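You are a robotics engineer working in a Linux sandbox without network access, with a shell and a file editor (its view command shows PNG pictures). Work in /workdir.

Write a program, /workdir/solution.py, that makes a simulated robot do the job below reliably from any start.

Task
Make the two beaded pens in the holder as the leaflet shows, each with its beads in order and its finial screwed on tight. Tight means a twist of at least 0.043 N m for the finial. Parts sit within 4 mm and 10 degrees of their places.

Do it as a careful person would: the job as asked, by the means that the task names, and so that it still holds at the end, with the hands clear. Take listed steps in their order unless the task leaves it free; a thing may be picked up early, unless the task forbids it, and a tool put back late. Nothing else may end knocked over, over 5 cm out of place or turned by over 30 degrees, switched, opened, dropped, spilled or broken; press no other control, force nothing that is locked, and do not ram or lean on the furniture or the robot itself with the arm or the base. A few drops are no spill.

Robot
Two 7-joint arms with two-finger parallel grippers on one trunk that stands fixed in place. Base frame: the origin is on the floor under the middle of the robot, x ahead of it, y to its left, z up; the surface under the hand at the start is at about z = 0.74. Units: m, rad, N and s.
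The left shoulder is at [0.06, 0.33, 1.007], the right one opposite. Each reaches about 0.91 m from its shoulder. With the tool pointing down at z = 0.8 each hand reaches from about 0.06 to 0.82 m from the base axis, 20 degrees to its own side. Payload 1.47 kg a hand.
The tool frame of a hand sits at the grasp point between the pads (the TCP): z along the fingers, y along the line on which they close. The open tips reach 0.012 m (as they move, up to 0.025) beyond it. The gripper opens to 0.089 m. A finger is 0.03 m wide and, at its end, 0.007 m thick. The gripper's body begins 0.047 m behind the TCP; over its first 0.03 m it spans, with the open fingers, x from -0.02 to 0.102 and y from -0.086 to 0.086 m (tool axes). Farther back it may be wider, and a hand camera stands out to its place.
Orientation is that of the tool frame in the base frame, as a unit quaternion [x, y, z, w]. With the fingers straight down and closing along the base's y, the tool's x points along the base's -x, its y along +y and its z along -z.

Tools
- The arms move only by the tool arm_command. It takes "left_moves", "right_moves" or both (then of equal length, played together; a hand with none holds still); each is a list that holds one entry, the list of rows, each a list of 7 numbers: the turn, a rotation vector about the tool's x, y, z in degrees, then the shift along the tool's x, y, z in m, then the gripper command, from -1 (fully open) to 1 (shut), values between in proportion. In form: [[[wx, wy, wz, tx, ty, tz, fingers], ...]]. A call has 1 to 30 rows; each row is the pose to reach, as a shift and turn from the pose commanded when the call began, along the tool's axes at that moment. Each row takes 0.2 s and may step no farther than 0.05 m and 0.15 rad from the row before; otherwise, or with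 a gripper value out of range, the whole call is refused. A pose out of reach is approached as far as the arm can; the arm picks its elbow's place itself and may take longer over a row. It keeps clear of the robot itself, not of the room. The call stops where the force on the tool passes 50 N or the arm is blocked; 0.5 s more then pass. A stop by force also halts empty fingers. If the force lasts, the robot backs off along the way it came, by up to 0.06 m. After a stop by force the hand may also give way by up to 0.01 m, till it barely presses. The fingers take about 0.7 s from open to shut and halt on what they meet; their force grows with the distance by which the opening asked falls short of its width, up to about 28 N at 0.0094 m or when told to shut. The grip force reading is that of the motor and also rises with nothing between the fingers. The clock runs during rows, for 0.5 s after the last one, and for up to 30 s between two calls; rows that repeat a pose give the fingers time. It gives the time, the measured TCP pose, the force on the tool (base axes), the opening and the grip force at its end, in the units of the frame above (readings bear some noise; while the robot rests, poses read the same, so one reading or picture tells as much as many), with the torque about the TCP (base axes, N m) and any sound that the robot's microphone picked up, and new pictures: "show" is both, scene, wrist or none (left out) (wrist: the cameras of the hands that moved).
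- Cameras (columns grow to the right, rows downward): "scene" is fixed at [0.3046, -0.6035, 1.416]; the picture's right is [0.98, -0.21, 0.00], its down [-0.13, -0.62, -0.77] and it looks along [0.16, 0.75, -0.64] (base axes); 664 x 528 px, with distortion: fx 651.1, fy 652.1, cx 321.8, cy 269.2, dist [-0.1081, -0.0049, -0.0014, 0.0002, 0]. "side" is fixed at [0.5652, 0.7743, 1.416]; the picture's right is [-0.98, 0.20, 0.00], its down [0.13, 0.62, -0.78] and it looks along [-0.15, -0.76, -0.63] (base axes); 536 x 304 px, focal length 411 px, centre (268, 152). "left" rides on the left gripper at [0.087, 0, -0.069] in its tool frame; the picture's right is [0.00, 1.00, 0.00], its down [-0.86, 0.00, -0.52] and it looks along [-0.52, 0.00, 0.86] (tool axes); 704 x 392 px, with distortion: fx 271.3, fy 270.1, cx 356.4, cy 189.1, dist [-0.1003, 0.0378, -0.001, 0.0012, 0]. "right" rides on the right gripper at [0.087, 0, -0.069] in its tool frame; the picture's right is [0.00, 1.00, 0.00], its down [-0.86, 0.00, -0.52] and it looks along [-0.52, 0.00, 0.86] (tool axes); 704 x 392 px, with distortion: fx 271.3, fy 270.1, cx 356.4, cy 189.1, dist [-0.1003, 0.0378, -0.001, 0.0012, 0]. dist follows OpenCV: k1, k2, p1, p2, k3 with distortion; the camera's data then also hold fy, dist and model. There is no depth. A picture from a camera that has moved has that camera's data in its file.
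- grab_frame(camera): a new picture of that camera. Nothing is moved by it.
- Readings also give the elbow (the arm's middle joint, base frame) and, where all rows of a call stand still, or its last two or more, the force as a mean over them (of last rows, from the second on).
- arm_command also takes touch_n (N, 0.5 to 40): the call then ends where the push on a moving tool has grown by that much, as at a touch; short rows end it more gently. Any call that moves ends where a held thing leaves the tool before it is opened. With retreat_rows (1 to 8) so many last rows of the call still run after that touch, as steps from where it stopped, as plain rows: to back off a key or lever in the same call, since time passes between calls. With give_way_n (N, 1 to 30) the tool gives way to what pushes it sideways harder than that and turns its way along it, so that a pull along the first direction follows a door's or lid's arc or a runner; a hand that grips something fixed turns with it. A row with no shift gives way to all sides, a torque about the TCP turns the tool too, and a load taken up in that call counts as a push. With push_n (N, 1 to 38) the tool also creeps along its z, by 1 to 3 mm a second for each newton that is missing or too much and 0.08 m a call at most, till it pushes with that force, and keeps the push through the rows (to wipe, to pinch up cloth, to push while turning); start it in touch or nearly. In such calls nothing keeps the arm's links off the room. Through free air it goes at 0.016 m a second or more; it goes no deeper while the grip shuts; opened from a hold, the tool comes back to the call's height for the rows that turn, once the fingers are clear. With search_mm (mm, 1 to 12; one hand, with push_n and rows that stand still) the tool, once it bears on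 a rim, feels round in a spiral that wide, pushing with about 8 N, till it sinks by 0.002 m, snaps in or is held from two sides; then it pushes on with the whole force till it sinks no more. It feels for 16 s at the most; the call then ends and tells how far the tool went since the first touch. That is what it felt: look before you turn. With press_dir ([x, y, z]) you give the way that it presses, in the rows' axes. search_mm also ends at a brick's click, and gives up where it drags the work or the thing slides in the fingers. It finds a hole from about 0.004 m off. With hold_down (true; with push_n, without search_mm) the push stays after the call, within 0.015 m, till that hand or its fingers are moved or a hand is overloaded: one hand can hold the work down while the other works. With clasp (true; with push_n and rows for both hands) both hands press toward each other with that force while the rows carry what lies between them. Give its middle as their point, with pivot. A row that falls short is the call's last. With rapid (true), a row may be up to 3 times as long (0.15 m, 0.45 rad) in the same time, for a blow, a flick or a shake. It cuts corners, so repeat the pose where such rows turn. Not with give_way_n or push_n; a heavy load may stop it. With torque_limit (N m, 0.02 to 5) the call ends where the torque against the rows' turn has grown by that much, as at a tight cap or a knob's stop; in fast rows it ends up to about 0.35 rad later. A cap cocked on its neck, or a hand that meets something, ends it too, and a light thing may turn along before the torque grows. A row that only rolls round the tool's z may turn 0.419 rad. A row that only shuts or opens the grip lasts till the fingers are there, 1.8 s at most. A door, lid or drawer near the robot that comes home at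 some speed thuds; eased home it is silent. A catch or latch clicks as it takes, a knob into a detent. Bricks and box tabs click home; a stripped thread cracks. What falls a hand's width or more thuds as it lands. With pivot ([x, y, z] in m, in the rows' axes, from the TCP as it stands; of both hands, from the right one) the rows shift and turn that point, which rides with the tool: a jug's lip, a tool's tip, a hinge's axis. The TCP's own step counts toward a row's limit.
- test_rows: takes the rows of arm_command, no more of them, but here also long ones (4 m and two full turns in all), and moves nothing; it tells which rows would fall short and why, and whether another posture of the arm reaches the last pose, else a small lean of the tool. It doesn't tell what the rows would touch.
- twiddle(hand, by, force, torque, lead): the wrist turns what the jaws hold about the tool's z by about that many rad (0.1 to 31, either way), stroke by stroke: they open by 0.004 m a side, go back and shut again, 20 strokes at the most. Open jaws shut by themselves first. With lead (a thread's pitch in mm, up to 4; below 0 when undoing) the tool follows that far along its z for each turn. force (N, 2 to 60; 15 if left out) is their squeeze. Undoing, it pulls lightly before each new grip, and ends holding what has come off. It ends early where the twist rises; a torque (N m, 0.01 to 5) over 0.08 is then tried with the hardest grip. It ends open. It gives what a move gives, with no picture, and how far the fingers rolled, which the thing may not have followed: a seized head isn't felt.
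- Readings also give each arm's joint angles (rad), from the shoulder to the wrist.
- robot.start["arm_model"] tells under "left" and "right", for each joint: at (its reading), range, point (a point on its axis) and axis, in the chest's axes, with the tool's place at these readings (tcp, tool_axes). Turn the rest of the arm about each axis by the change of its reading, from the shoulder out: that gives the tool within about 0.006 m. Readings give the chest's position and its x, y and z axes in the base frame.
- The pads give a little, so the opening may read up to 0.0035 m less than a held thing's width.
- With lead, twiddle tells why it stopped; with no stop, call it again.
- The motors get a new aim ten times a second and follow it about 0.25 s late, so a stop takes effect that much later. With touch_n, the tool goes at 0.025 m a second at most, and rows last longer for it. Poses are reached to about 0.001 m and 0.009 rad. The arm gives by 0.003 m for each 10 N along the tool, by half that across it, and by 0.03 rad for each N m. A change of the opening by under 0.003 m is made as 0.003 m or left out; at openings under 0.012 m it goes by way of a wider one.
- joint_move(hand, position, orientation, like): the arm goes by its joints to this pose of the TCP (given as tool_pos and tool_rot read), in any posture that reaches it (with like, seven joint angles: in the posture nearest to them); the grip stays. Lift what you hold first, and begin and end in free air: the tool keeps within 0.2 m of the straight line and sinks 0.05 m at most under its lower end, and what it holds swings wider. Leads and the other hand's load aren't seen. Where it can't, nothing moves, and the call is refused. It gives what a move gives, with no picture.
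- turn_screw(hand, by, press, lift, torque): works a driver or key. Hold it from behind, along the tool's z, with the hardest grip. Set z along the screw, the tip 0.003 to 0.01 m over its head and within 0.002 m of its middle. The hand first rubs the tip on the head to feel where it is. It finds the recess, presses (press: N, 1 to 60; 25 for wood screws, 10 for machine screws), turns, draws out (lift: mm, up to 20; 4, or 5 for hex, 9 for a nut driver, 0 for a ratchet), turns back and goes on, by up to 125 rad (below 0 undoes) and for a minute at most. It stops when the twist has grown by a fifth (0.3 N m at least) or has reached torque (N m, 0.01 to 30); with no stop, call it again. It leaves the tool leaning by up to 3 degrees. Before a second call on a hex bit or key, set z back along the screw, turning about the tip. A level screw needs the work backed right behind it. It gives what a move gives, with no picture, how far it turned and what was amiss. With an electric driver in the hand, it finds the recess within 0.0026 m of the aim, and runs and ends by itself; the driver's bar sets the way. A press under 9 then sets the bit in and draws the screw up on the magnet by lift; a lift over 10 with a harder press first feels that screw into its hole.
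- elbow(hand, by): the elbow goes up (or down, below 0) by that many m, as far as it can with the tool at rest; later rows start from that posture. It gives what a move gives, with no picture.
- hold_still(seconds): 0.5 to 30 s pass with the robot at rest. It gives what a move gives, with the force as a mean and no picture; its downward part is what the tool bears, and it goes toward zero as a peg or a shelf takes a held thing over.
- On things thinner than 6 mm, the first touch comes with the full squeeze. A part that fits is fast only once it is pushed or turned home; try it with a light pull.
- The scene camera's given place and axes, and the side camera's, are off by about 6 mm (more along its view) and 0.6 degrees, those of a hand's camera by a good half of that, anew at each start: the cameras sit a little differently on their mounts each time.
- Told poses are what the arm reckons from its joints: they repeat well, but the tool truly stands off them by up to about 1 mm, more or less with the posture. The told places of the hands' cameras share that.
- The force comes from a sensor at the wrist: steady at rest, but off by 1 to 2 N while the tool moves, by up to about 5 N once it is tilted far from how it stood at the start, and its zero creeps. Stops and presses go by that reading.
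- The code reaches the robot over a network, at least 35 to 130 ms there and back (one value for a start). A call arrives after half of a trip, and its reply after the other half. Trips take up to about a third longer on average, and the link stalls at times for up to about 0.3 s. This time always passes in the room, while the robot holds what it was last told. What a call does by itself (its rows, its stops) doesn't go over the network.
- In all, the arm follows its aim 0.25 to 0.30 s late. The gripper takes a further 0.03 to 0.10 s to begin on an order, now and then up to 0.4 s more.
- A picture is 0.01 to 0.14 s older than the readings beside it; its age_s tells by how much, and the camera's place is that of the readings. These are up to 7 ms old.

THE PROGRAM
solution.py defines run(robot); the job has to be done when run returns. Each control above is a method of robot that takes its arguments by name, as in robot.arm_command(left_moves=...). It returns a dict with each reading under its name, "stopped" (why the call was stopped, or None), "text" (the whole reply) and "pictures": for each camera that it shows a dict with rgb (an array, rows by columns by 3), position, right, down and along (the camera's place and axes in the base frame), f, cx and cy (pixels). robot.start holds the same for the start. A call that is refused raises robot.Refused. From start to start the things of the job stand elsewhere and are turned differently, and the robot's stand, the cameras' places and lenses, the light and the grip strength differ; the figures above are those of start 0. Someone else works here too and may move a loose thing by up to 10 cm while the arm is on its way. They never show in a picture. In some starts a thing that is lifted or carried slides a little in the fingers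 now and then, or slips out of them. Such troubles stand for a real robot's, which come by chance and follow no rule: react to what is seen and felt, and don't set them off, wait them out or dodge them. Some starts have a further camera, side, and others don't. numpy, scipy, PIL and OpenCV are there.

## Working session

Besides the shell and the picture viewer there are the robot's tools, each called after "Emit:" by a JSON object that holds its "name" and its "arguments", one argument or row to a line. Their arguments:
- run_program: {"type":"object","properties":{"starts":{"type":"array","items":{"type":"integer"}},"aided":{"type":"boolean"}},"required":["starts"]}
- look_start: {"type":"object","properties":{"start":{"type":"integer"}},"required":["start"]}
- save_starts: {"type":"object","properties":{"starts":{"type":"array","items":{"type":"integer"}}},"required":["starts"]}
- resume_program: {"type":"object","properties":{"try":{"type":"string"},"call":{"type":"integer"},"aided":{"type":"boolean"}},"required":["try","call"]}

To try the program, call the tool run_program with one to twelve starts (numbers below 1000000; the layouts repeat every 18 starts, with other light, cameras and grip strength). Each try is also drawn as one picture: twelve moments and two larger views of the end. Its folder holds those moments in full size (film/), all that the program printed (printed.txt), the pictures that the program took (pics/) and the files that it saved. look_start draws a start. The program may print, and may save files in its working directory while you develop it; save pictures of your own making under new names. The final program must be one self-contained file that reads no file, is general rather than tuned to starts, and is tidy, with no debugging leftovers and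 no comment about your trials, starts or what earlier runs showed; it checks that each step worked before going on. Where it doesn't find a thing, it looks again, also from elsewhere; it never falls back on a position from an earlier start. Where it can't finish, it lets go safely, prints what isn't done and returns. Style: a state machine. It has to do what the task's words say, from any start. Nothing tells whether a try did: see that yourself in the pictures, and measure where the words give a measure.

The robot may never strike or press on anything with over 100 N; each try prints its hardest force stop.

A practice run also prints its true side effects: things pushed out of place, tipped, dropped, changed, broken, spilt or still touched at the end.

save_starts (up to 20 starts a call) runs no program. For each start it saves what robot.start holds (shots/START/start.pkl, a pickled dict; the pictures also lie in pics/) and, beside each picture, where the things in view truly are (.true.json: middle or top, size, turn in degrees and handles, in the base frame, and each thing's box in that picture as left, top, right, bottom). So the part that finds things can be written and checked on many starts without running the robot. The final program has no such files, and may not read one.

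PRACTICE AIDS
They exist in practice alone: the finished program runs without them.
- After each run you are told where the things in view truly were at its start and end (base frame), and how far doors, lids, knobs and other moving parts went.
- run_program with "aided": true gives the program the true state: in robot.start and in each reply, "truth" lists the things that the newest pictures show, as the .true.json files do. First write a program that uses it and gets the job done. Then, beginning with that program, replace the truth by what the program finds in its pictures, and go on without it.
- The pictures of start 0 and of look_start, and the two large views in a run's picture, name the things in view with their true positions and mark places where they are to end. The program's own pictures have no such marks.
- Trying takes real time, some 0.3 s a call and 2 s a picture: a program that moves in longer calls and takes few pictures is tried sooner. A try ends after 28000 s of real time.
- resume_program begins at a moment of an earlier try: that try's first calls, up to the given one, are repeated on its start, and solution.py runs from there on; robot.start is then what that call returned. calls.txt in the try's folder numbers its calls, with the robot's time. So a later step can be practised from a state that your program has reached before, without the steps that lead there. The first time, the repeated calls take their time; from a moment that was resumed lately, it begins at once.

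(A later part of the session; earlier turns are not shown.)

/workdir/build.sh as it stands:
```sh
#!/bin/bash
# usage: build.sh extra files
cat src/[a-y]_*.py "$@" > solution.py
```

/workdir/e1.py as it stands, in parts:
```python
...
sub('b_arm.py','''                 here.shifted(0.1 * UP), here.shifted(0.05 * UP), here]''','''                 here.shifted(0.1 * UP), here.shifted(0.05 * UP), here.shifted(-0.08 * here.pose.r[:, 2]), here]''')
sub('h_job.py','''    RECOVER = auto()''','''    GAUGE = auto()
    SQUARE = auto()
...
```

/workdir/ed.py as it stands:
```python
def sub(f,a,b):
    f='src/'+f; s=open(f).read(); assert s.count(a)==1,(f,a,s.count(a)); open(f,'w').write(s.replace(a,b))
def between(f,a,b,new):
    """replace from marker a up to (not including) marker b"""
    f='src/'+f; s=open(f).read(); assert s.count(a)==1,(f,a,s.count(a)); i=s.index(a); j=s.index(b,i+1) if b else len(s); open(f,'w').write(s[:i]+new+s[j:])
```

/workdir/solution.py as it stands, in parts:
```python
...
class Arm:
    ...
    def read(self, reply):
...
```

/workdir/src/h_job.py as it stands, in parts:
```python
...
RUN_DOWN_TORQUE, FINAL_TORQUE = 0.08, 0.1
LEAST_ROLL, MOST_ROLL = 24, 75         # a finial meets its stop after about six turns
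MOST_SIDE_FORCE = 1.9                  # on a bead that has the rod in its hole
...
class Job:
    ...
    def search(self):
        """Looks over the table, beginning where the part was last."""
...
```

View /workdir/tmp/a.png

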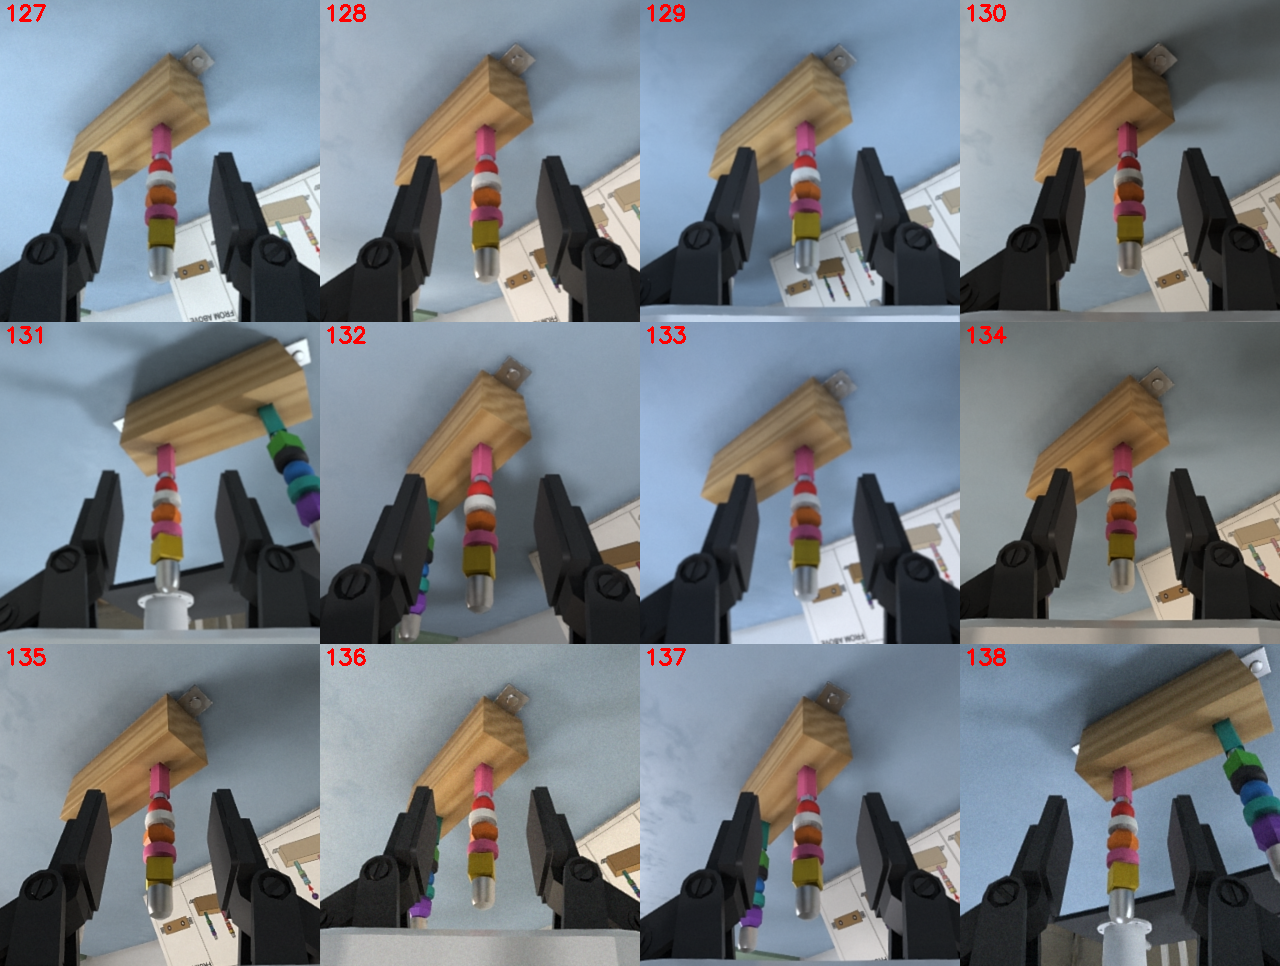

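```bash
cd /workdir && grep -h twist runs/043_start125/out.txt runs/043_start123/out.txt | cut -c1-260; sed -n 150,400p src/a_base.py; cat src/b_arm.py
```

```text
#  twist 15.2 False None 20.9 [0.0, 0.16, -0.01]
#  twist 29.2 False None 20.9 [0.03, 0.16, 0.0]
#  twist 38.1 True the twist at the wrist rose to the torque asked for 19.7 [0.13, 0.17, -0.01]
#  twist 38.2 True the twist at the wrist rose to the torque asked for 20.0 [0.11, 0.18, -0.01]
#  twist 15.2 False None 19.7 [-0.16, 0.12, 0.01]
#  twist 29.2 False None 20.9 [-0.11, 0.12, 0.01]
#  twist 37.9 True the twist at the wrist rose to the torque asked for 20.0 [-0.09, 0.15, 0.0]
#  twist 38.3 True the twist at the wrist rose to the torque asked for 20.9 [-0.1, 0.15, 0.0]
#  twist 15.2 False None 19.6 [-0.04, -0.06, -0.01]
#  twist 29.2 False None 20.9 [-0.05, -0.02, -0.01]
#  twist 38.1 True the twist at the wrist rose to the torque asked for 20.9 [0.0, -0.05, -0.01]
#  twist 38.6 True the twist at the wrist rose to the torque asked for 20.9 [-0.03, 0.0, -0.02]
#  twist 15.2 False None 20.9 [0.03, -0.02, -0.02]
#  twist 29.2 False None 20.9 [-0.02, -0.01, -0.02]
#  twist 38.5 True the twist at the wrist rose to the torque asked for 21.1 [0.05, -0.08, -0.01]
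#  twist 39.1 True the twist at the wrist rose to the torque asked for 20.9 [-0.02, -0.02, -0.02]
        if grow:
            cv2.polylines(self.hidden, [outline], True, 1.0, 2 * grow)


# ---------------------------------------------------------------- the arms

FULL_OPENING = 0.089
TIP = 0.025            # reach of the fingertips beyond the TCP at small openings
WRIST_ROLL = 2.7       # usable roll of the wrist to either side
CAMERA = Pose(np.array([0.0869, 0.0, -0.0694]), np.array([[0, -0.8558, -0.5173], [1, 0, 0], [0, -0.5173, 0.8558]]))


class Kinematics:
    def __init__(self, model, chest):
        self.at = np.array(model["at"], float)
        self.limits = np.array(model["range"], float)
        self.points = chest.apply(model["point"])
        self.axes = unit(np.array(model["axis"], float) @ chest.r.T)
        left, _, right = np.linalg.svd(np.array(model["tool_axes"], float).T)
        self.tool = chest @ Pose(np.array(model["tcp"], float), left @ right)
        self.shoulder = self.points[0]

    def forward(self, joints):
        """The tool's pose, a point on each joint's axis, and the axes."""
        rot, shift = np.eye(3), np.zeros(3)
        points, axes = np.empty((7, 3)), np.empty((7, 3))
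        for i in range(7):
            points[i], axes[i] = rot @ self.points[i] + shift, rot @ self.axes[i]
            rot = rot @ turn(self.axes[i] * (joints[i] - self.at[i]))
            shift = points[i] - rot @ self.points[i]
        return Pose(rot @ self.tool.p + shift, rot @ self.tool.r), points, axes

    def solve(self, goal, joints, rounds=8):
        """Least joint motion to the goal, as the controller does it; None where that fails."""
        joints = np.array(joints, float)
        for _ in range(rounds):
            pose, points, axes = self.forward(joints)
            error = np.concatenate([goal.p - pose.p, 0.3 * cv2.Rodrigues(goal.r @ pose.r.T)[0].ravel()])
            if error @ error < 1e-6:
                inside = np.all(joints > self.limits[:, 0] + 0.08) and np.all(joints < self.limits[:, 1] - 0.08)
                return joints if inside and joints[3] > 0.62 else None
            jacobian = np.vstack([np.cross(axes, pose.p - points).T, 0.3 * axes.T])
            step = jacobian.T @ np.linalg.solve(jacobian @ jacobian.T + 1e-4 * np.eye(6), error)
            joints += step * min(1.0, 0.4 / max(np.abs(step).max(), 1e-9))
        return None


@dataclass
class Stance:
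    """Where a hand stands; the line on which its fingers close is always level."""
    p: np.ndarray
    yaw: float
    pitch: float = 0.0

    @property
    def pose(self):
        return Pose(self.p, tool_rot(self.yaw, self.pitch))

    def shifted(self, offset):
        return Stance(self.p + offset, self.yaw, self.pitch)

    def toward(self, other, share):
        return Stance(self.p + share * (other.p - self.p), self.yaw + share * (other.yaw - self.yaw),
                      self.pitch + share * (other.pitch - self.pitch))

    def steps_to(self, other, stride=0.035, swing=0.13):
        angle = math.hypot(other.yaw - self.yaw, other.pitch - self.pitch)
        count = max(1, math.ceil(np.linalg.norm(other.p - self.p) / stride), math.ceil(angle / swing))
        return [self.toward(other, (i + 1) / count) for i in range(count)]

    @staticmethod
    def placing(tool_point, at, yaw, pitch=0.0):
        """The stance that brings a point of the tool frame to a place."""
        return Stance(at - tool_rot(yaw, pitch) @ np.asarray(tool_point, float), yaw, pitch)

    @staticmethod
    def of(pose):
        yaw = math.atan2(-pose.r[0, 1], pose.r[1, 1])
        fingers = about_z(-yaw) @ pose.r[:, 2]
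        return Stance(pose.p, yaw, math.atan2(-fingers[0], -fingers[2]))


def tip_reach(opening):
    """How far the fingertips stand beyond the TCP; they swing on links of 55 mm."""
    return TIP - 0.055 + math.sqrt(0.055 ** 2 - (opening / 2 - 0.009) ** 2)


def gripper_boxes(opening):
    """The hand as boxes (low and high corners) in its tool frame."""
    half, tip = opening / 2, tip_reach(opening)
    boxes = []
    for sign in (-1, 1):
        for inner, outer, back, front in ((0, 0.008, 0.019, 0), (0, 0.016, 0.036, 0.019), (0, 0.028, 0.075, 0.036)):
            ys = sorted([sign * (half + inner), sign * (half + outer)])
            boxes.append([[-0.016, ys[0], tip - back], [0.016, ys[1], tip - front]])
    wide = 0.05 + 0.41 * opening
    boxes += [[[-0.016, -wide, -0.09], [0.016, wide, -0.028]],
              [[-0.028, -0.052, -0.08], [0.028, 0.052, -0.047]],
              [[-0.04, -0.052, -0.2], [0.04, 0.052, -0.08]],
              [[-0.066, -0.026, -0.13], [-0.03, 0.026, -0.075]],
              [[0.066, -0.024, -0.108], [0.106, 0.024, -0.056]],
              [[0.03, -0.012, -0.135], [0.08, 0.012, -0.085]]]
    return np.array(boxes)


def outside_by(points, low, high):
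    return np.sqrt((np.maximum(np.maximum(low - points, points - high), 0) ** 2).sum(-1))


def balls_at(points, radius):
    points = np.asarray(points, float).reshape(-1, 3)
    return np.column_stack([points, np.broadcast_to(radius, len(points))])


class Block:
    """A box in its own frame, with small balls along its edges."""

    def __init__(self, pose, low, high, spacing):
        self.pose, self.low, self.high = pose, np.array(low, float), np.array(high, float)
        self.corners = pose.apply(box_corners(low, high))
        edges = [(self.corners[i], self.corners[i | bit]) for i in range(8) for bit in (1, 2, 4) if not i & bit]
        points = [np.linspace(a, b, 2 + int(np.linalg.norm(b - a) / spacing)) for a, b in edges]
        self.edges = balls_at(np.vstack(points), spacing / 8)

    def gap_to(self, balls):
        return float((outside_by((balls[:, :3] - self.pose.p) @ self.pose.r, self.low, self.high) - balls[:, 3]).min())


class Obstacles:
    """What stands on the table, as blocks and balls (x, y, z, radius)."""

    def __init__(self, blocks=(), balls=()):
        self.blocks = list(blocks)
        self.balls = np.vstack([np.zeros((0, 4)), *balls])
        self.with_edges = np.vstack([self.balls] + [block.edges for block in self.blocks])

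    def gap_to_hand(self, pose, opening):
        boxes = gripper_boxes(opening)
        corners = balls_at(pose.apply(np.where(box_corners([0] * 3, [1] * 3), boxes[:, None, 1], boxes[:, None, 0])), -1e-4)
        gaps = [0.05] + [block.gap_to(corners) - 2e-4 for block in self.blocks]
        local = (self.with_edges[:, :3] - pose.p) @ pose.r
        near = outside_by(local, boxes[:, 0].min(0), boxes[:, 1].max(0)) < 0.04
        if near.any():
            gaps.append((outside_by(local[near, None], boxes[:, 0], boxes[:, 1]).min(1) - self.with_edges[near, 3]).min())
        return float(min(gaps))

    def gap_to_balls(self, balls):
        if not len(balls):
            return 0.05
        apart = np.linalg.norm(self.balls[:, None, :3] - balls[None, :, :3], axis=2) - self.balls[:, 3:] - balls[None, :, 3]
        return min([float(apart.min(initial=0.05))] + [block.gap_to(balls) for block in self.blocks])

    def gap_to_arm(self, pose, points):
        flange = pose.apply([0, 0, -0.2])
        links = [points[3] + t * (points[5] - points[3]) for t in (0, 0.25, 0.5, 0.75, 1)] + [flange, pose.apply([0, 0, -0.25])]
        balls = balls_at(links, [0.065, 0.06, 0.06, 0.06, 0.065, 0.045, 0.05])
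        return min(self.gap_to_balls(balls), float((balls[:, 2] - balls[:, 3]).min()) - TABLE - 0.01)

    def hide_from(self, eye, target, radius):
        """Whether something stands in the line of sight."""
        shares = np.linspace(0.02 / np.linalg.norm(eye - target), 1, 40)[:, None]
        return self.gap_to_balls(balls_at(target + shares * (eye - target), radius * (1 - shares[:, 0]))) <= 0


@dataclass
class Bulk:
    """How wide a hand is open, and what it carries, as balls in its tool frame."""
    opening: float
    load: np.ndarray = field(default_factory=lambda: np.zeros((0, 4)))

    @property
    def cruising_height(self):
        return 1.06 if len(self.load) > 1 else 1.0


def lowest_of_hand(pose, opening):
    boxes = gripper_boxes(opening)
    return pose.p[2] + float(np.minimum(boxes[:, 0] * pose.r[2], boxes[:, 1] * pose.r[2]).sum(1).min())


def with_hand(view, opening):
    """Adds the tool's pose to a hand camera's view and marks the fingers in it."""
    view.hidden[:] = 0
    view.tool = view.told @ CAMERA.inverse()
    for (low, high), grow in zip(gripper_boxes(opening), (2, 4, 4) * 2):
        view.hide(view.tool.apply(box_corners(low, high)), grow)
    view.hide(view.tool.apply(box_corners([-0.016, -0.07, -0.06], [0.016, 0.07, -0.03])))
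    return view


class Trouble(Exception):
    """A step did not go as planned."""


class Arm:
    def __init__(self, robot, name):
        start = robot.start
        self.robot, self.name = robot, name
        self.side = 1 if name == "right" else -1
        chest = Pose(np.array(start["chest position"], float), np.array(start["chest axes"], float).T)
        self.kinematics = Kinematics(start["arm_model"][name], chest)
        self.mount = np.zeros(6)
        self.holder = None
        self.asked_opening = FULL_OPENING
        self.load = np.zeros((0, 4))
        self.balked = False      # whether the last move fell short
        self.read(start)
        self.aim = self.pose

    # -- readings

    def read(self, reply):
        name = self.name
        self.reply = reply
        self.pose = Pose(np.array(reply[name + "_tool_pos"], float), Rotation.from_quat(reply[name + "_tool_rot"]).as_matrix())
        self.joints = np.array(reply[name + "_joint angles"], float)
        self.force = np.array(reply[name + "_ft_force"], float)
        self.opening = float(reply[name + "_grip_width"])
        self.stopped = reply["stopped"]

    @property
    def stance(self):
        return Stance.of(self.aim)

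    def look(self):
        view = View(self.robot.grab_frame(camera=self.name)["pictures"][self.name], self.mount)
        return with_hand(view, self.opening)

    # -- moves

    def follow(self, poses, opening=None, **options):
        """Runs through the poses, one a row; False where a touch that was asked for ended it."""
        if opening is not None:
            self.asked_opening = opening
        fingers = float(np.clip(1 - 2 * self.asked_opening / FULL_OPENING, -1, 1))
        for first in range(0, len(poses), 30):
            chunk = poses[first:first + 30]
            steps = [self.aim.inverse() @ pose for pose in chunk]
            rows = [[*map(float, rotvec(step.r) / DEG), *map(float, step.p), fingers] for step in steps]
            self.read(self.robot.arm_command(**{self.name + "_moves": [rows]}, **options))
            if not self.arrived(chunk[-1], np.linalg.norm(steps[-1].p) > 0.004 and not options):
                if self.stopped and "touch_n" in options and not self.lost_load:
                    return False
                raise Trouble(f"the {self.name} hand did not arrive ({self.stopped or 'it fell short'})")
        return True

    def arrived(self, goal, unloaded):
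        """Keeps track of the commanded pose, which the readings follow only in small steps."""
        astray = np.linalg.norm(self.pose.p - goal.p) > 0.005 or np.linalg.norm(rotvec(self.pose.r.T @ goal.r)) > 0.04
        self.balked = astray and not self.stopped
        if self.stopped or astray:
            self.aim = self.pose
            return False
        self.aim = goal.toward(self.pose, 0.25) if unloaded else goal
        return True

    @property
    def lost_load(self):
        return self.asked_opening == 0 and (self.opening < 0.006 or "left the tool" in (self.stopped or ""))

    def move(self, *stances, opening=None, stride=0.035, **options):
        here = self.stance
        offset = (stances[0].yaw - here.yaw) - wrap(stances[0].yaw - here.yaw)
        here = Stance(here.p, here.yaw + offset, here.pitch)
        poses = []
        for stance in stances:
            poses += [step.pose for step in here.steps_to(stance, stride)]
            here = stance
        return self.follow(poses, opening, **options)

    def set_opening(self, opening):
        return self.follow([self.aim], opening)

    # -- planning

    def roll(self, stance):
        """The wrist's roll from its middle, where the camera faces away from the shoulder."""
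        return wrap(stance.yaw - bearing(stance.p - self.kinematics.shoulder) - math.pi)

    def posture(self, stance):
        """Joints that reach the stance with the elbow up and the wrist well bent, or None."""
        wrist = stance.pose.apply([0, 0, -0.25])
        offset = wrist - self.kinematics.shoulder
        azimuth = bearing(offset)
        roll = wrap(stance.yaw - azimuth - math.pi)
        if np.linalg.norm(offset) > 0.73 or abs(roll) > WRIST_ROLL:
            return None
        joints = [self.side * azimuth, 0.5, 0, 1.7, 0, 1.0, -self.side * roll]
        for pitch in np.linspace(0, stance.pitch, 1 + math.ceil(abs(stance.pitch) / 0.3)):
            joints = self.kinematics.solve(Stance.placing([0, 0, -0.25], wrist, stance.yaw, pitch).pose, joints, rounds=20)
            if joints is None:
                return None
        return joints if joints[5] > 0.28 else None

    def clear_at(self, pose, joints, obstacles, bulk, margin):
        load = balls_at(pose.apply(bulk.load[:, :3]), bulk.load[:, 3])
        return (lowest_of_hand(pose, bulk.opening) >= TABLE + margin and np.all(load[:, 2] - load[:, 3] >= TABLE + margin)
                and obstacles.gap_to_hand(pose, bulk.opening) >= margin and obstacles.gap_to_balls(load) >= margin
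                and obstacles.gap_to_arm(pose, self.kinematics.forward(joints)[1]) >= 0.005)

    def trace(self, stances, joints, obstacles, bulk):
        """The joints at the end of the way through the stances, or None where it is out of reach or not clear."""
        first, last = stances[0].p, stances[-1].p
        for before, after in zip(stances, stances[1:]):
            for step in before.steps_to(after, 0.015, 0.13):
                from_end = min(np.linalg.norm(step.p - first), np.linalg.norm(step.p - last))
                previous, joints = joints, self.kinematics.solve(step.pose, joints)
                if joints is None or np.abs(joints - previous).max() > 0.3:
                    return None
                if not self.clear_at(step.pose, joints, obstacles, bulk, min(0.015, 0.0005 + 0.15 * from_end)):
                    return None
        return joints

    def drawn_in(self, stance, z):
        """The stance lifted to a height, and drawn toward the shoulder as far as the reach asks."""
        high = Stance(np.array([stance.p[0], stance.p[1], max(z, stance.p[2])]), stance.yaw, stance.pitch)
        wrist = high.pose.apply([0, 0, -0.25]) - self.kinematics.shoulder
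        beyond = np.linalg.norm(wrist[:2]) - 0.07 - math.sqrt(max(0.62 ** 2 - wrist[2] ** 2, 0.01))
        return high.shifted(-unit(wrist * [1, 1, 0]) * max(beyond, 0))

    def ways(self, start, end):
        """Ways from one stance to another, the plainest first."""
        yield [start, end]
        for z in (0.87, 0.96, 1.03):
            up, down = self.drawn_in(start, z), self.drawn_in(end, z)
            yield from ([start, up, end], [start, down, end], [start, up, down, end])
        for z in (0.96, 1.03):
            for pitches in ((start.pitch, end.pitch), (0.0, 0.0)):
                out, back = (stance.shifted(-0.06 * stance.pose.r[:, 2]) for stance in (start, end))
                up, down = (self.drawn_in(Stance(stance.p, stance.yaw, pitch), z) for stance, pitch in zip((out, back), pitches))
                yield [start, out, self.drawn_in(out, z), up, down, self.drawn_in(back, z), back, end]

    def plan(self, goal, obstacles, bulk, start=None, joints=None):
        """Stances that lead to the goal through free air and the joints there, or None."""
        start = self.stance if start is None else start
        joints = self.joints if joints is None else joints
        nearest = start.yaw + wrap(goal.yaw - start.yaw)
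        yaws = sorted((nearest + k * 2 * math.pi for k in (-1, 0, 1)),
                      key=lambda yaw: abs(joints[6] - self.side * (yaw - start.yaw)))[:2]
        for yaw in yaws:
            if abs(joints[6] - self.side * (yaw - start.yaw)) > 4.4:
                continue
            for way in self.ways(start, Stance(goal.p, yaw, goal.pitch)):
                arrival = self.trace(way, joints, obstacles, bulk)
                if arrival is not None:
                    return way, arrival
        return None

    def way_down(self, goal, obstacles, bulk):
        """A stance high over the goal from which it can be reached, with its joints; None where there is none."""
        joints = self.posture(goal)
        if joints is None or not self.clear_at(goal.pose, joints, obstacles, bulk, 0.001):
            return None
        for high in (self.drawn_in(goal, bulk.cruising_height), self.drawn_in(Stance(goal.p, goal.yaw), bulk.cruising_height)):
            joints = self.posture(high)
            if joints is not None and self.plan(goal, obstacles, bulk, high, joints) is not None:
                return high, joints
        return None

    def travel(self, goal, obstacles, opening=None):
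        """Goes to the goal through free air."""
        bulk = Bulk(max(opening or 0, self.opening), self.load)
        plan = self.plan(goal, obstacles, bulk)
        wanted = self.posture(goal)
        if plan is None or self.balked or (wanted is not None and np.abs(plan[1] - wanted).max() > 1.0):
            self.change_posture(goal, obstacles, bulk)
            plan = self.plan(goal, obstacles, bulk)
        if plan is None:
            raise Trouble(f"there is no clear way for the {self.name} hand")
        self.move(*plan[0], opening=opening)

    def change_posture(self, goal, obstacles, bulk):
        """Rises, then swings by the joints to stand high over the goal with the elbow up."""
        high, wanted = self.way_down(goal, obstacles, bulk) or (None, None)
        here = self.stance
        rises = [self.drawn_in(here, bulk.cruising_height), self.drawn_in(Stance(here.p, here.yaw), bulk.cruising_height),
                 here.shifted(0.1 * UP), here.shifted(0.05 * UP), here.shifted(-0.08 * here.pose.r[:, 2]), here]
        if self.balked:
            rises.reverse()
        for above in rises if high else ():
            rise = self.plan(above, obstacles, bulk)
            if rise is None or not all(self.clear_at(self.kinematics.forward(joints)[0], joints, obstacles, bulk, 0.025)
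                                       for joints in np.linspace(rise[1], wanted, 30)):
                continue
            self.move(*rise[0])
            try:
                self.read(self.robot.joint_move(hand=self.name, position=high.p.tolist(), like=wanted.tolist(),
                                                orientation=Rotation.from_matrix(high.pose.r).as_quat().tolist()))
            except self.robot.Refused:
                continue
            if not self.arrived(high.pose, True) and self.stopped:
                raise Trouble(f"the {self.name} hand did not arrive ({self.stopped})")
            return
```

```bash
cd /workdir && cat src/c_holder.py; python -m pyflakes solution.py 2>&1 | head
```

```text
# ---------------------------------------------------------------- fitting models to edges

def loop_samples(view, loop, step, trim):
    """Points along a convex loop as (ends, share), with their pixels and outward normals."""
    corners = view.project(loop)
    ends, shares = [], []
    for i in range(len(loop)):
        j = (i + 1) % len(loop)
        length = max(np.linalg.norm(corners[j] - corners[i]), 1e-6)
        count = max(int((length - 2 * trim) / step), 1)
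        margin = min(trim / length, 0.4)
        ends += [(i, j)] * count
        shares += list(margin + (1 - 2 * margin) * (np.arange(count) + 0.5) / count)
    ends, shares = np.array(ends), np.array(shares)[:, None]
    points = between(loop, ends, shares)
    pixels = view.project(points)
    along = unit(view.project(points + 0.01 * (loop[ends[:, 1]] - loop[ends[:, 0]])) - pixels)
    normals = np.stack([along[:, 1], -along[:, 0]], 1)
    normals *= np.sign(((pixels - corners.mean(0)) * normals).sum(1))[:, None]
    return ends, shares, pixels, normals


def between(points, ends, shares):
    return points[ends[:, 0]] * (1 - shares) + points[ends[:, 1]] * shares


def silhouette(view, points):
    return cv2.convexHull(view.project(points).astype(np.float32), returnPoints=False).ravel()


def steepest_fall(view, feature, pixels, normals, reach):
    """Along each normal: where the feature falls most steeply, and how steeply."""
    steps = np.arange(-reach - 2, reach + 2.01, 0.5)
    profile = view.sample(pixels[:, None] + normals[:, None] * steps[:, None], feature)
    fall = -2 * ndimage.gaussian_filter1d(profile, 1.5, axis=1, order=1)[:, 3:-3]
    best = fall.argmax(1)
    at, rows = np.clip(best, 1, fall.shape[1] - 2), np.arange(len(pixels))
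    before, peak, after = fall[rows, at - 1], fall[rows, at], fall[rows, at + 1]
    offset = steps[3:-3][at] + 0.5 * np.clip(0.5 * (before - after) / np.minimum(before - 2 * peak + after, -1e-6), -1, 1)
    return offset, np.where(best == at, peak, 0)


class EdgeSet:
    """Edges found in a view along one loop of a model's points."""

    def __init__(self, view, points, loop, feature, reach, step):
        ends, shares, pixels, normals = loop_samples(view, points[loop], step, 2.0)
        offset, steepness = steepest_fall(view, feature, pixels, normals, reach)
        found = pixels + normals * offset[:, None]
        visible = view.sees(pixels) & view.sees(found + 1.5 * normals) & view.sees(found - 1.5 * normals)
        keep = visible & (steepness > 3)
        self.view, self.visible = view, int(visible.sum())
        self.ends, self.shares, self.found, self.normals = loop[ends][keep], shares[keep], found[keep], normals[keep]

    def errors(self, points):
        return ((self.view.project(between(points, self.ends, self.shares)) - self.found) * self.normals).sum(1)

    def agreeing(self, points):
        return int((np.abs(self.errors(points)) < 1.2).sum())


def level_grid(centre, half_x, half_y, cell, z):
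    xs = centre[0] + np.arange(-half_x, half_x, cell)
    ys = centre[1] + np.arange(-half_y, half_y, cell)
    return np.stack(np.broadcast_arrays(xs[:, None], ys[None, :], z), -1)


# ---------------------------------------------------------------- the holder

HOLDER_WIDTH, HOLDER_LENGTH, HOLDER_HEIGHT = 0.044, 0.140, 0.056
HOLE_SPACING, HOLE_WIDTH = 0.080, 0.0115
HOLDER_BOX = box_corners([-HOLDER_WIDTH / 2, -HOLDER_LENGTH / 2, 0], [HOLDER_WIDTH / 2, HOLDER_LENGTH / 2, HOLDER_HEIGHT])
HOLES = {"right": np.array([0, -HOLE_SPACING / 2, HOLDER_HEIGHT]), "left": np.array([0, HOLE_SPACING / 2, HOLDER_HEIGHT])}
HOLE_RIM = HOLE_WIDTH / 2 * np.array([[-1, -1, 0], [1, -1, 0], [1, 1, 0], [-1, 1, 0]])
HOLDER_POINTS = np.vstack([HOLDER_BOX] + [middle + HOLE_RIM for middle in HOLES.values()])


def upright_pose(x, y, z, yaw):
    return Pose(np.array([x, y, z], float), about_z(yaw))


def yaw_of(pose):
    return math.atan2(pose.r[1, 0], pose.r[0, 0])


def woodiness(view):
    """How much warmer than the table each pixel is, from 0 to 1."""
    red, green, blue = np.moveaxis(np.log(cv2.GaussianBlur(view.rgb, (0, 0), 1.0) + 12), 2, 0)
    table = view.project(level_grid([0.5, -0.05], 0.15, 0.3, 0.02, TABLE))
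    usual = np.median(view.sample(table, red - blue)[view.sees(table)])
    return np.clip((red - blue - usual - 0.2) / 0.25, 0, 1) * (green > blue)


def find_holder(views):
    """The holder's rough pose, from where the views agree on a wooden top of its size, and its lead over other places."""
    cell = 0.003
    grid = level_grid([0.6, -0.05], 0.3, 0.45, cell, TABLE + HOLDER_HEIGHT)
    votes, seen = np.zeros(grid.shape[:2], np.float32), np.full(grid.shape[:2], 0.3, np.float32)
    for view in views:
        pixels = view.project(grid)
        visible = view.sees(pixels)
        votes += view.sample(pixels, woodiness(view).astype(np.float32)) * visible
        seen += visible
    votes = (votes / seen) ** 2
    offsets = level_grid([0, 0], 0.1201, 0.1201, cell, 0.0)
    yaws, matches = np.arange(-45, 46, 3) * DEG, []
    for yaw in yaws:
        beyond = (np.abs(offsets @ about_z(yaw))[..., :2] - [HOLDER_WIDTH / 2, HOLDER_LENGTH / 2]).max(2)
        inside, around = beyond < 0, (beyond > 0.003) & (beyond < 0.025)
        pattern = (inside / inside.sum() - around / around.sum()).astype(np.float32)
        matches.append(cv2.filter2D(votes, -1, pattern, borderType=cv2.BORDER_REPLICATE))
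    match = np.max(matches, 0)
    at = np.unravel_index(match.argmax(), match.shape)
    elsewhere = np.linalg.norm(grid - grid[at], axis=2) > 0.1
    yaw = yaws[np.argmax([layer[at] for layer in matches])]
    return upright_pose(*grid[at][:2], TABLE, yaw), float(match[at] - match[elsewhere].max())


def holder_edges(view, holder, reach):
    """The holder's outline, looked for within so many pixels; once that is close, its holes too."""
    points = holder.apply(HOLDER_POINTS)
    warmth = view.rgb[..., 0] - view.rgb[..., 2]
    edges = [EdgeSet(view, points, silhouette(view, points[:8]), warmth, reach, step=5)]
    if reach < 7:
        dark = -view.rgb.mean(2)
        edges += [EdgeSet(view, points, first + np.arange(4), dark, reach, step=1.5) for first in (8, 12)]
    return edges


def fit_holder(views, holder):
    """From one hand's views: the holder's pose, the camera's mount, and the share of the edges that agree with both."""
    x = np.concatenate([holder.p, [yaw_of(holder)], np.zeros(6)])

    def place(values):
        for view in views:
            view.set_mount(values[4:])
        return upright_pose(*values[:4])

    def errors(values):
        points = place(values).apply(HOLDER_POINTS)
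        priors = [np.full(25, (values[2] - TABLE) / 0.002), values[4:7] / 0.004, values[7:] / 0.008]
        return np.concatenate([edge.errors(points) for edge in edges] + priors)

    for reach in (14, 10, 6, 4, 3, 2):
        pose = place(x)
        edges = [edge for view in views for edge in holder_edges(view, pose, reach)]
        x = least_squares(errors, x, loss="soft_l1", f_scale=0.5, x_scale=1e-3, max_nfev=12).x
    points = place(x).apply(HOLDER_POINTS)
    share = sum(edge.agreeing(points) for edge in edges) / max(sum(edge.visible for edge in edges), 50)
    return upright_pose(*x[:4]), x[4:], share
python3.13: No module named pyflakes
```

```bash
cd /workdir && for f in runs/0{2[0-9],3[0-9],4[0-9]}_start*/out.txt; do grep -E "^(moved|gone)" $f | python3 -c "
import sys,re
L=[]
for l in sys.stdin:
    m=re.search(r'\[\s*(-?\d+)\.\s+(-?\d+)\.\]',l)
    if m and (int(m[1])**2+int(m[2])**2)**.5>12: L.append(re.sub(r' +',' ',l.strip().replace('moved ','').replace(' pen)',')')))
if L: print('$f'.split('/')[1],' | '.join(L)[:200])
"; done; ls -d runs/0{2[0-9],3[0-9],4[0-9]}_start*/out.txt | wc -l
```

```text
020_start19 teal barrel (right) [ 21. -62.] 0.73 locate
020_start24 chrome finial (left) [32. 31.] 0.31 search
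021_start2 white disc (left) [27. 0.] 0.68 locate | black disc (right) [ 41. -17.] 0.45 locate
021_start8 red round (left) [ -4. -13.] 0.45 locate
022_start35 chrome finial (right) [ 79. -41.] 0.68 locate
024_start60 black disc (right) [-73. -8.] 0.82 search | chrome finial (right) [-35. 24.] 0.52 search
024_start61 chrome finial (right) [-149. -17.] 0.5 search | chrome finial (right) [-61. 57.] 0.33 locate | green cube (right) [19. 38.] 0.83 search | red round (left) [ 1. -12.] 0.43 search | black disc (right) [
025_start61 pink barrel (left) [13. 53.] 0.66 search | teal barrel (right) [40. 36.] 0.53 search | black disc (right) [17. 46.] 0.84 search | pink disc (left) [116. -2.] 0.56 search | purple hexagon (right) [ 5. 
025_start62 blue round (right) [160. 106.] 0.56 search | pink disc (left) [77. 64.] 0.57 search | purple hexagon (right) [ -72. -140.] 0.67 search | chrome finial (right) [ 15. -46.] 0.61 search | chrome finial (
025_start63 teal barrel (right) [74. 22.] 0.59 search | white disc (left) [14. 29.] 0.79 search | orange hexagon (left) [-15. -18.] 0.6 search | pink disc (left) [49. 21.] 0.55 search | purple hexagon (right) [ 6
025_start64 pink barrel (left) [-30. -42.] 0.79 search | teal barrel (right) [23. 55.] 0.8 search | green cube (right) [-37. 29.] 0.57 search
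026_start67 pink disc (left) [ 8. 22.] 0.85 locate
026_start73 red round (left) [-97. 41.] 0.62 search
026_start76 chrome finial (right) [-71. -41.] 0.58 locate | chrome finial (left) [71. 44.] 0.65 locate | chrome finial (right) [71. 43.] 0.67 pick | chrome finial (left) [-71. -45.] 0.72 locate
028_start80 white disc (left) [36. 53.] 0.79 search
028_start85 chrome finial (right) [-122. 28.] 0.33 locate | chrome finial (right) [119. -33.] 0.64 locate
029_start89 chrome finial (left) [-81. 61.] 0.68 locate | chrome finial (left) [ 81. -61.] 0.72 locate
031_start103 chrome finial (right) [-7. 50.] 0.64 pick
032_start110 black disc (right) [-60. 3.] 0.55 search
032_start111 teal disc (right) [192. -66.] 0.76 search | chrome finial (left) [ 64. -74.] 0.66 locate | teal disc (right) [-2. 13.] 0.79 locate
103
```

```bash
cd /workdir && python - <<'E'
from ed import *
sub('h_job.py',"# a finial meets its stop after about six turns","# the thread on a rod is about six turns long")
E
./build.sh && python -c "import solution" && python - <<'E'
import ast,re
s=open('/workdir/solution.py').read(); t=ast.parse(s)
names=[]
for n in ast.walk(t):
    if isinstance(n,(ast.FunctionDef,ast.ClassDef)): names.append(n.name)
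for n in t.body:
    if isinstance(n,ast.Assign):
        for x in ast.walk(n.targets[0]):
            if isinstance(x,ast.Name): names.append(x.id)
    if isinstance(n,(ast.Import,ast.ImportFrom)): names+= [a.asname or a.name for a in n.names]
print([n for n in names if len(re.findall(r'\b'+n+r'\b',s))<2])
attrs=set(re.findall(r'self\.(\w+)\s*(?:,\s*self\.\w+\s*)*=',s))
print([a for a in attrs if len(re.findall(r'\.'+a+r'\b',s))<2])
# unused locals / args
for f in ast.walk(t):
    if isinstance(f,ast.FunctionDef):
        st={x.id for x in ast.walk(f) if isinstance(x,ast.Name) and isinstance(x.ctx,ast.Store)}|{a.arg for a in f.args.args}
        ld={x.id for x in ast.walk(f) if isinstance(x,ast.Name) and isinstance(x.ctx,ast.Load)}
        if st-ld-{'_','self'}: print(f.name,st-ld-{'_','self'})
E
grep -n "#" solution.py | grep -v "# --" | cut -c1-170
```

```text
['__matmul__', '__str__', 'calibrate', 'choose', 'search', 'locate', 'inspect', 'pick', 'set_aside', 'align', 'insert', 'start_finial', 'tighten', 'verify', 'gauge', 'recover', 'finish']
[]
157:TIP = 0.025            # reach of the fingertips beyond the TCP at small openings
158:WRIST_ROLL = 2.7       # usable roll of the wrist to either side
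355:        self.balked = False      # whether the last move fell short
759:SHOULDER_SEATED = 0.028    # a seated barrel's top, over the holder's top
761:PEN_PLAY = 0.003           # how far a seated pen's tip can lean
771:    tilts: tuple = ()          # of its axis, in degrees, at which it comes to rest after a fall
772:    seated_yaw: float = 0.0    # against the holder; the leaflet shows the beads with a corner to the front
827:    certainty: float = 0.0     # the best score with which it was seen there
828:    confirmed: bool = False    # whether it was seen from straight above
829:    upset: bool = False        # whether it has fallen, and it is not yet known which way up it lies
831:    square: bool = False       # whether it was seen to face as the leaflet shows, on the finished pen
915:# Colours as (log red/green, log blue/green), against a neutral grey.
1153:    mark: float       # a bead's hole, a pen's rod or a finial's glint
1256:# Least scores of a sighting: where the part was, where it has gone from there, and where that is not known.
1258:NEAR_EDGE = 0.24           # of the table's usable part
1266:        self.mirages = []        # places that seemed to hold a part until they were looked at closely
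1323:        # Colourless parts are not looked for on the holder's shiny feet.
1334:        # A part that sits lower looks like one that sits nearer to the camera, so the shift is shared between the two.
1422:HOVER = 0.018              # a held part stops this far over the rod or the hole, to be looked at
1423:PEN_ENTRY = 0.040          # a pen is let go with its point this deep in the hole
1424:PEN_CAUGHT = 0.025         # from this depth on it slides home by its own weight
1425:STEEPEST_PITCH = 64 * DEG  # with the fingertips still the lowest point of the hand
1434:    swing: float = 0.0         # the pitch to add before the part is put down
1442:    approach: float = 0.045    # the part is approached, and left, along the fingers over this length
1535:        self.fumbled = []        # stances in which a grasp has failed
1711:FIRST_TURN = 1.2                       # made before the fingers first let go of a finial
1713:LEAST_ROLL, MOST_ROLL = 24, 75         # the thread on a rod is about six turns long
1714:MOST_SIDE_FORCE = 1.9                  # on a bead that has the rod in its hole
1715:MOST_SPIN, MOST_TURNS = 6 * DEG, 5     # for a bead with corners
1716:MOST_TRIES, MOST_SETBACKS = 16, 14     # for one part
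1719:# Views of the holder that fix a camera's mount: roll of the wrist, distance, pitch, and the holder's place in the picture.
1722:# Offsets at which a part is tried in turn, away from the hand's camera and across.
1760:        self.arm = self.arms[1]  # the arm at work; the other one is parked
1761:        self.part = None         # the part being dealt with
1762:        self.doubted = None      # where a part last seemed to have moved as the hand came over it
1763:        self.grasp = None        # how it was taken
1764:        self.held = None         # its pose in the tool's frame
1765:        self.aside = None        # where it is to be put down instead of being mounted
1766:        self.target = None       # the stance that has it at the mouth of its hole, or at its rod's top
1767:        self.misses = 0          # how often it has failed to enter there
1768:        self.way_out = None      # the stance to go back to while the hand is close to things
1769:        self.rolled = 0.0        # how far a finial has been screwed on
1771:        self.on_rod = None       # the pose of a bead that is to be turned back, in the holder's frame
```

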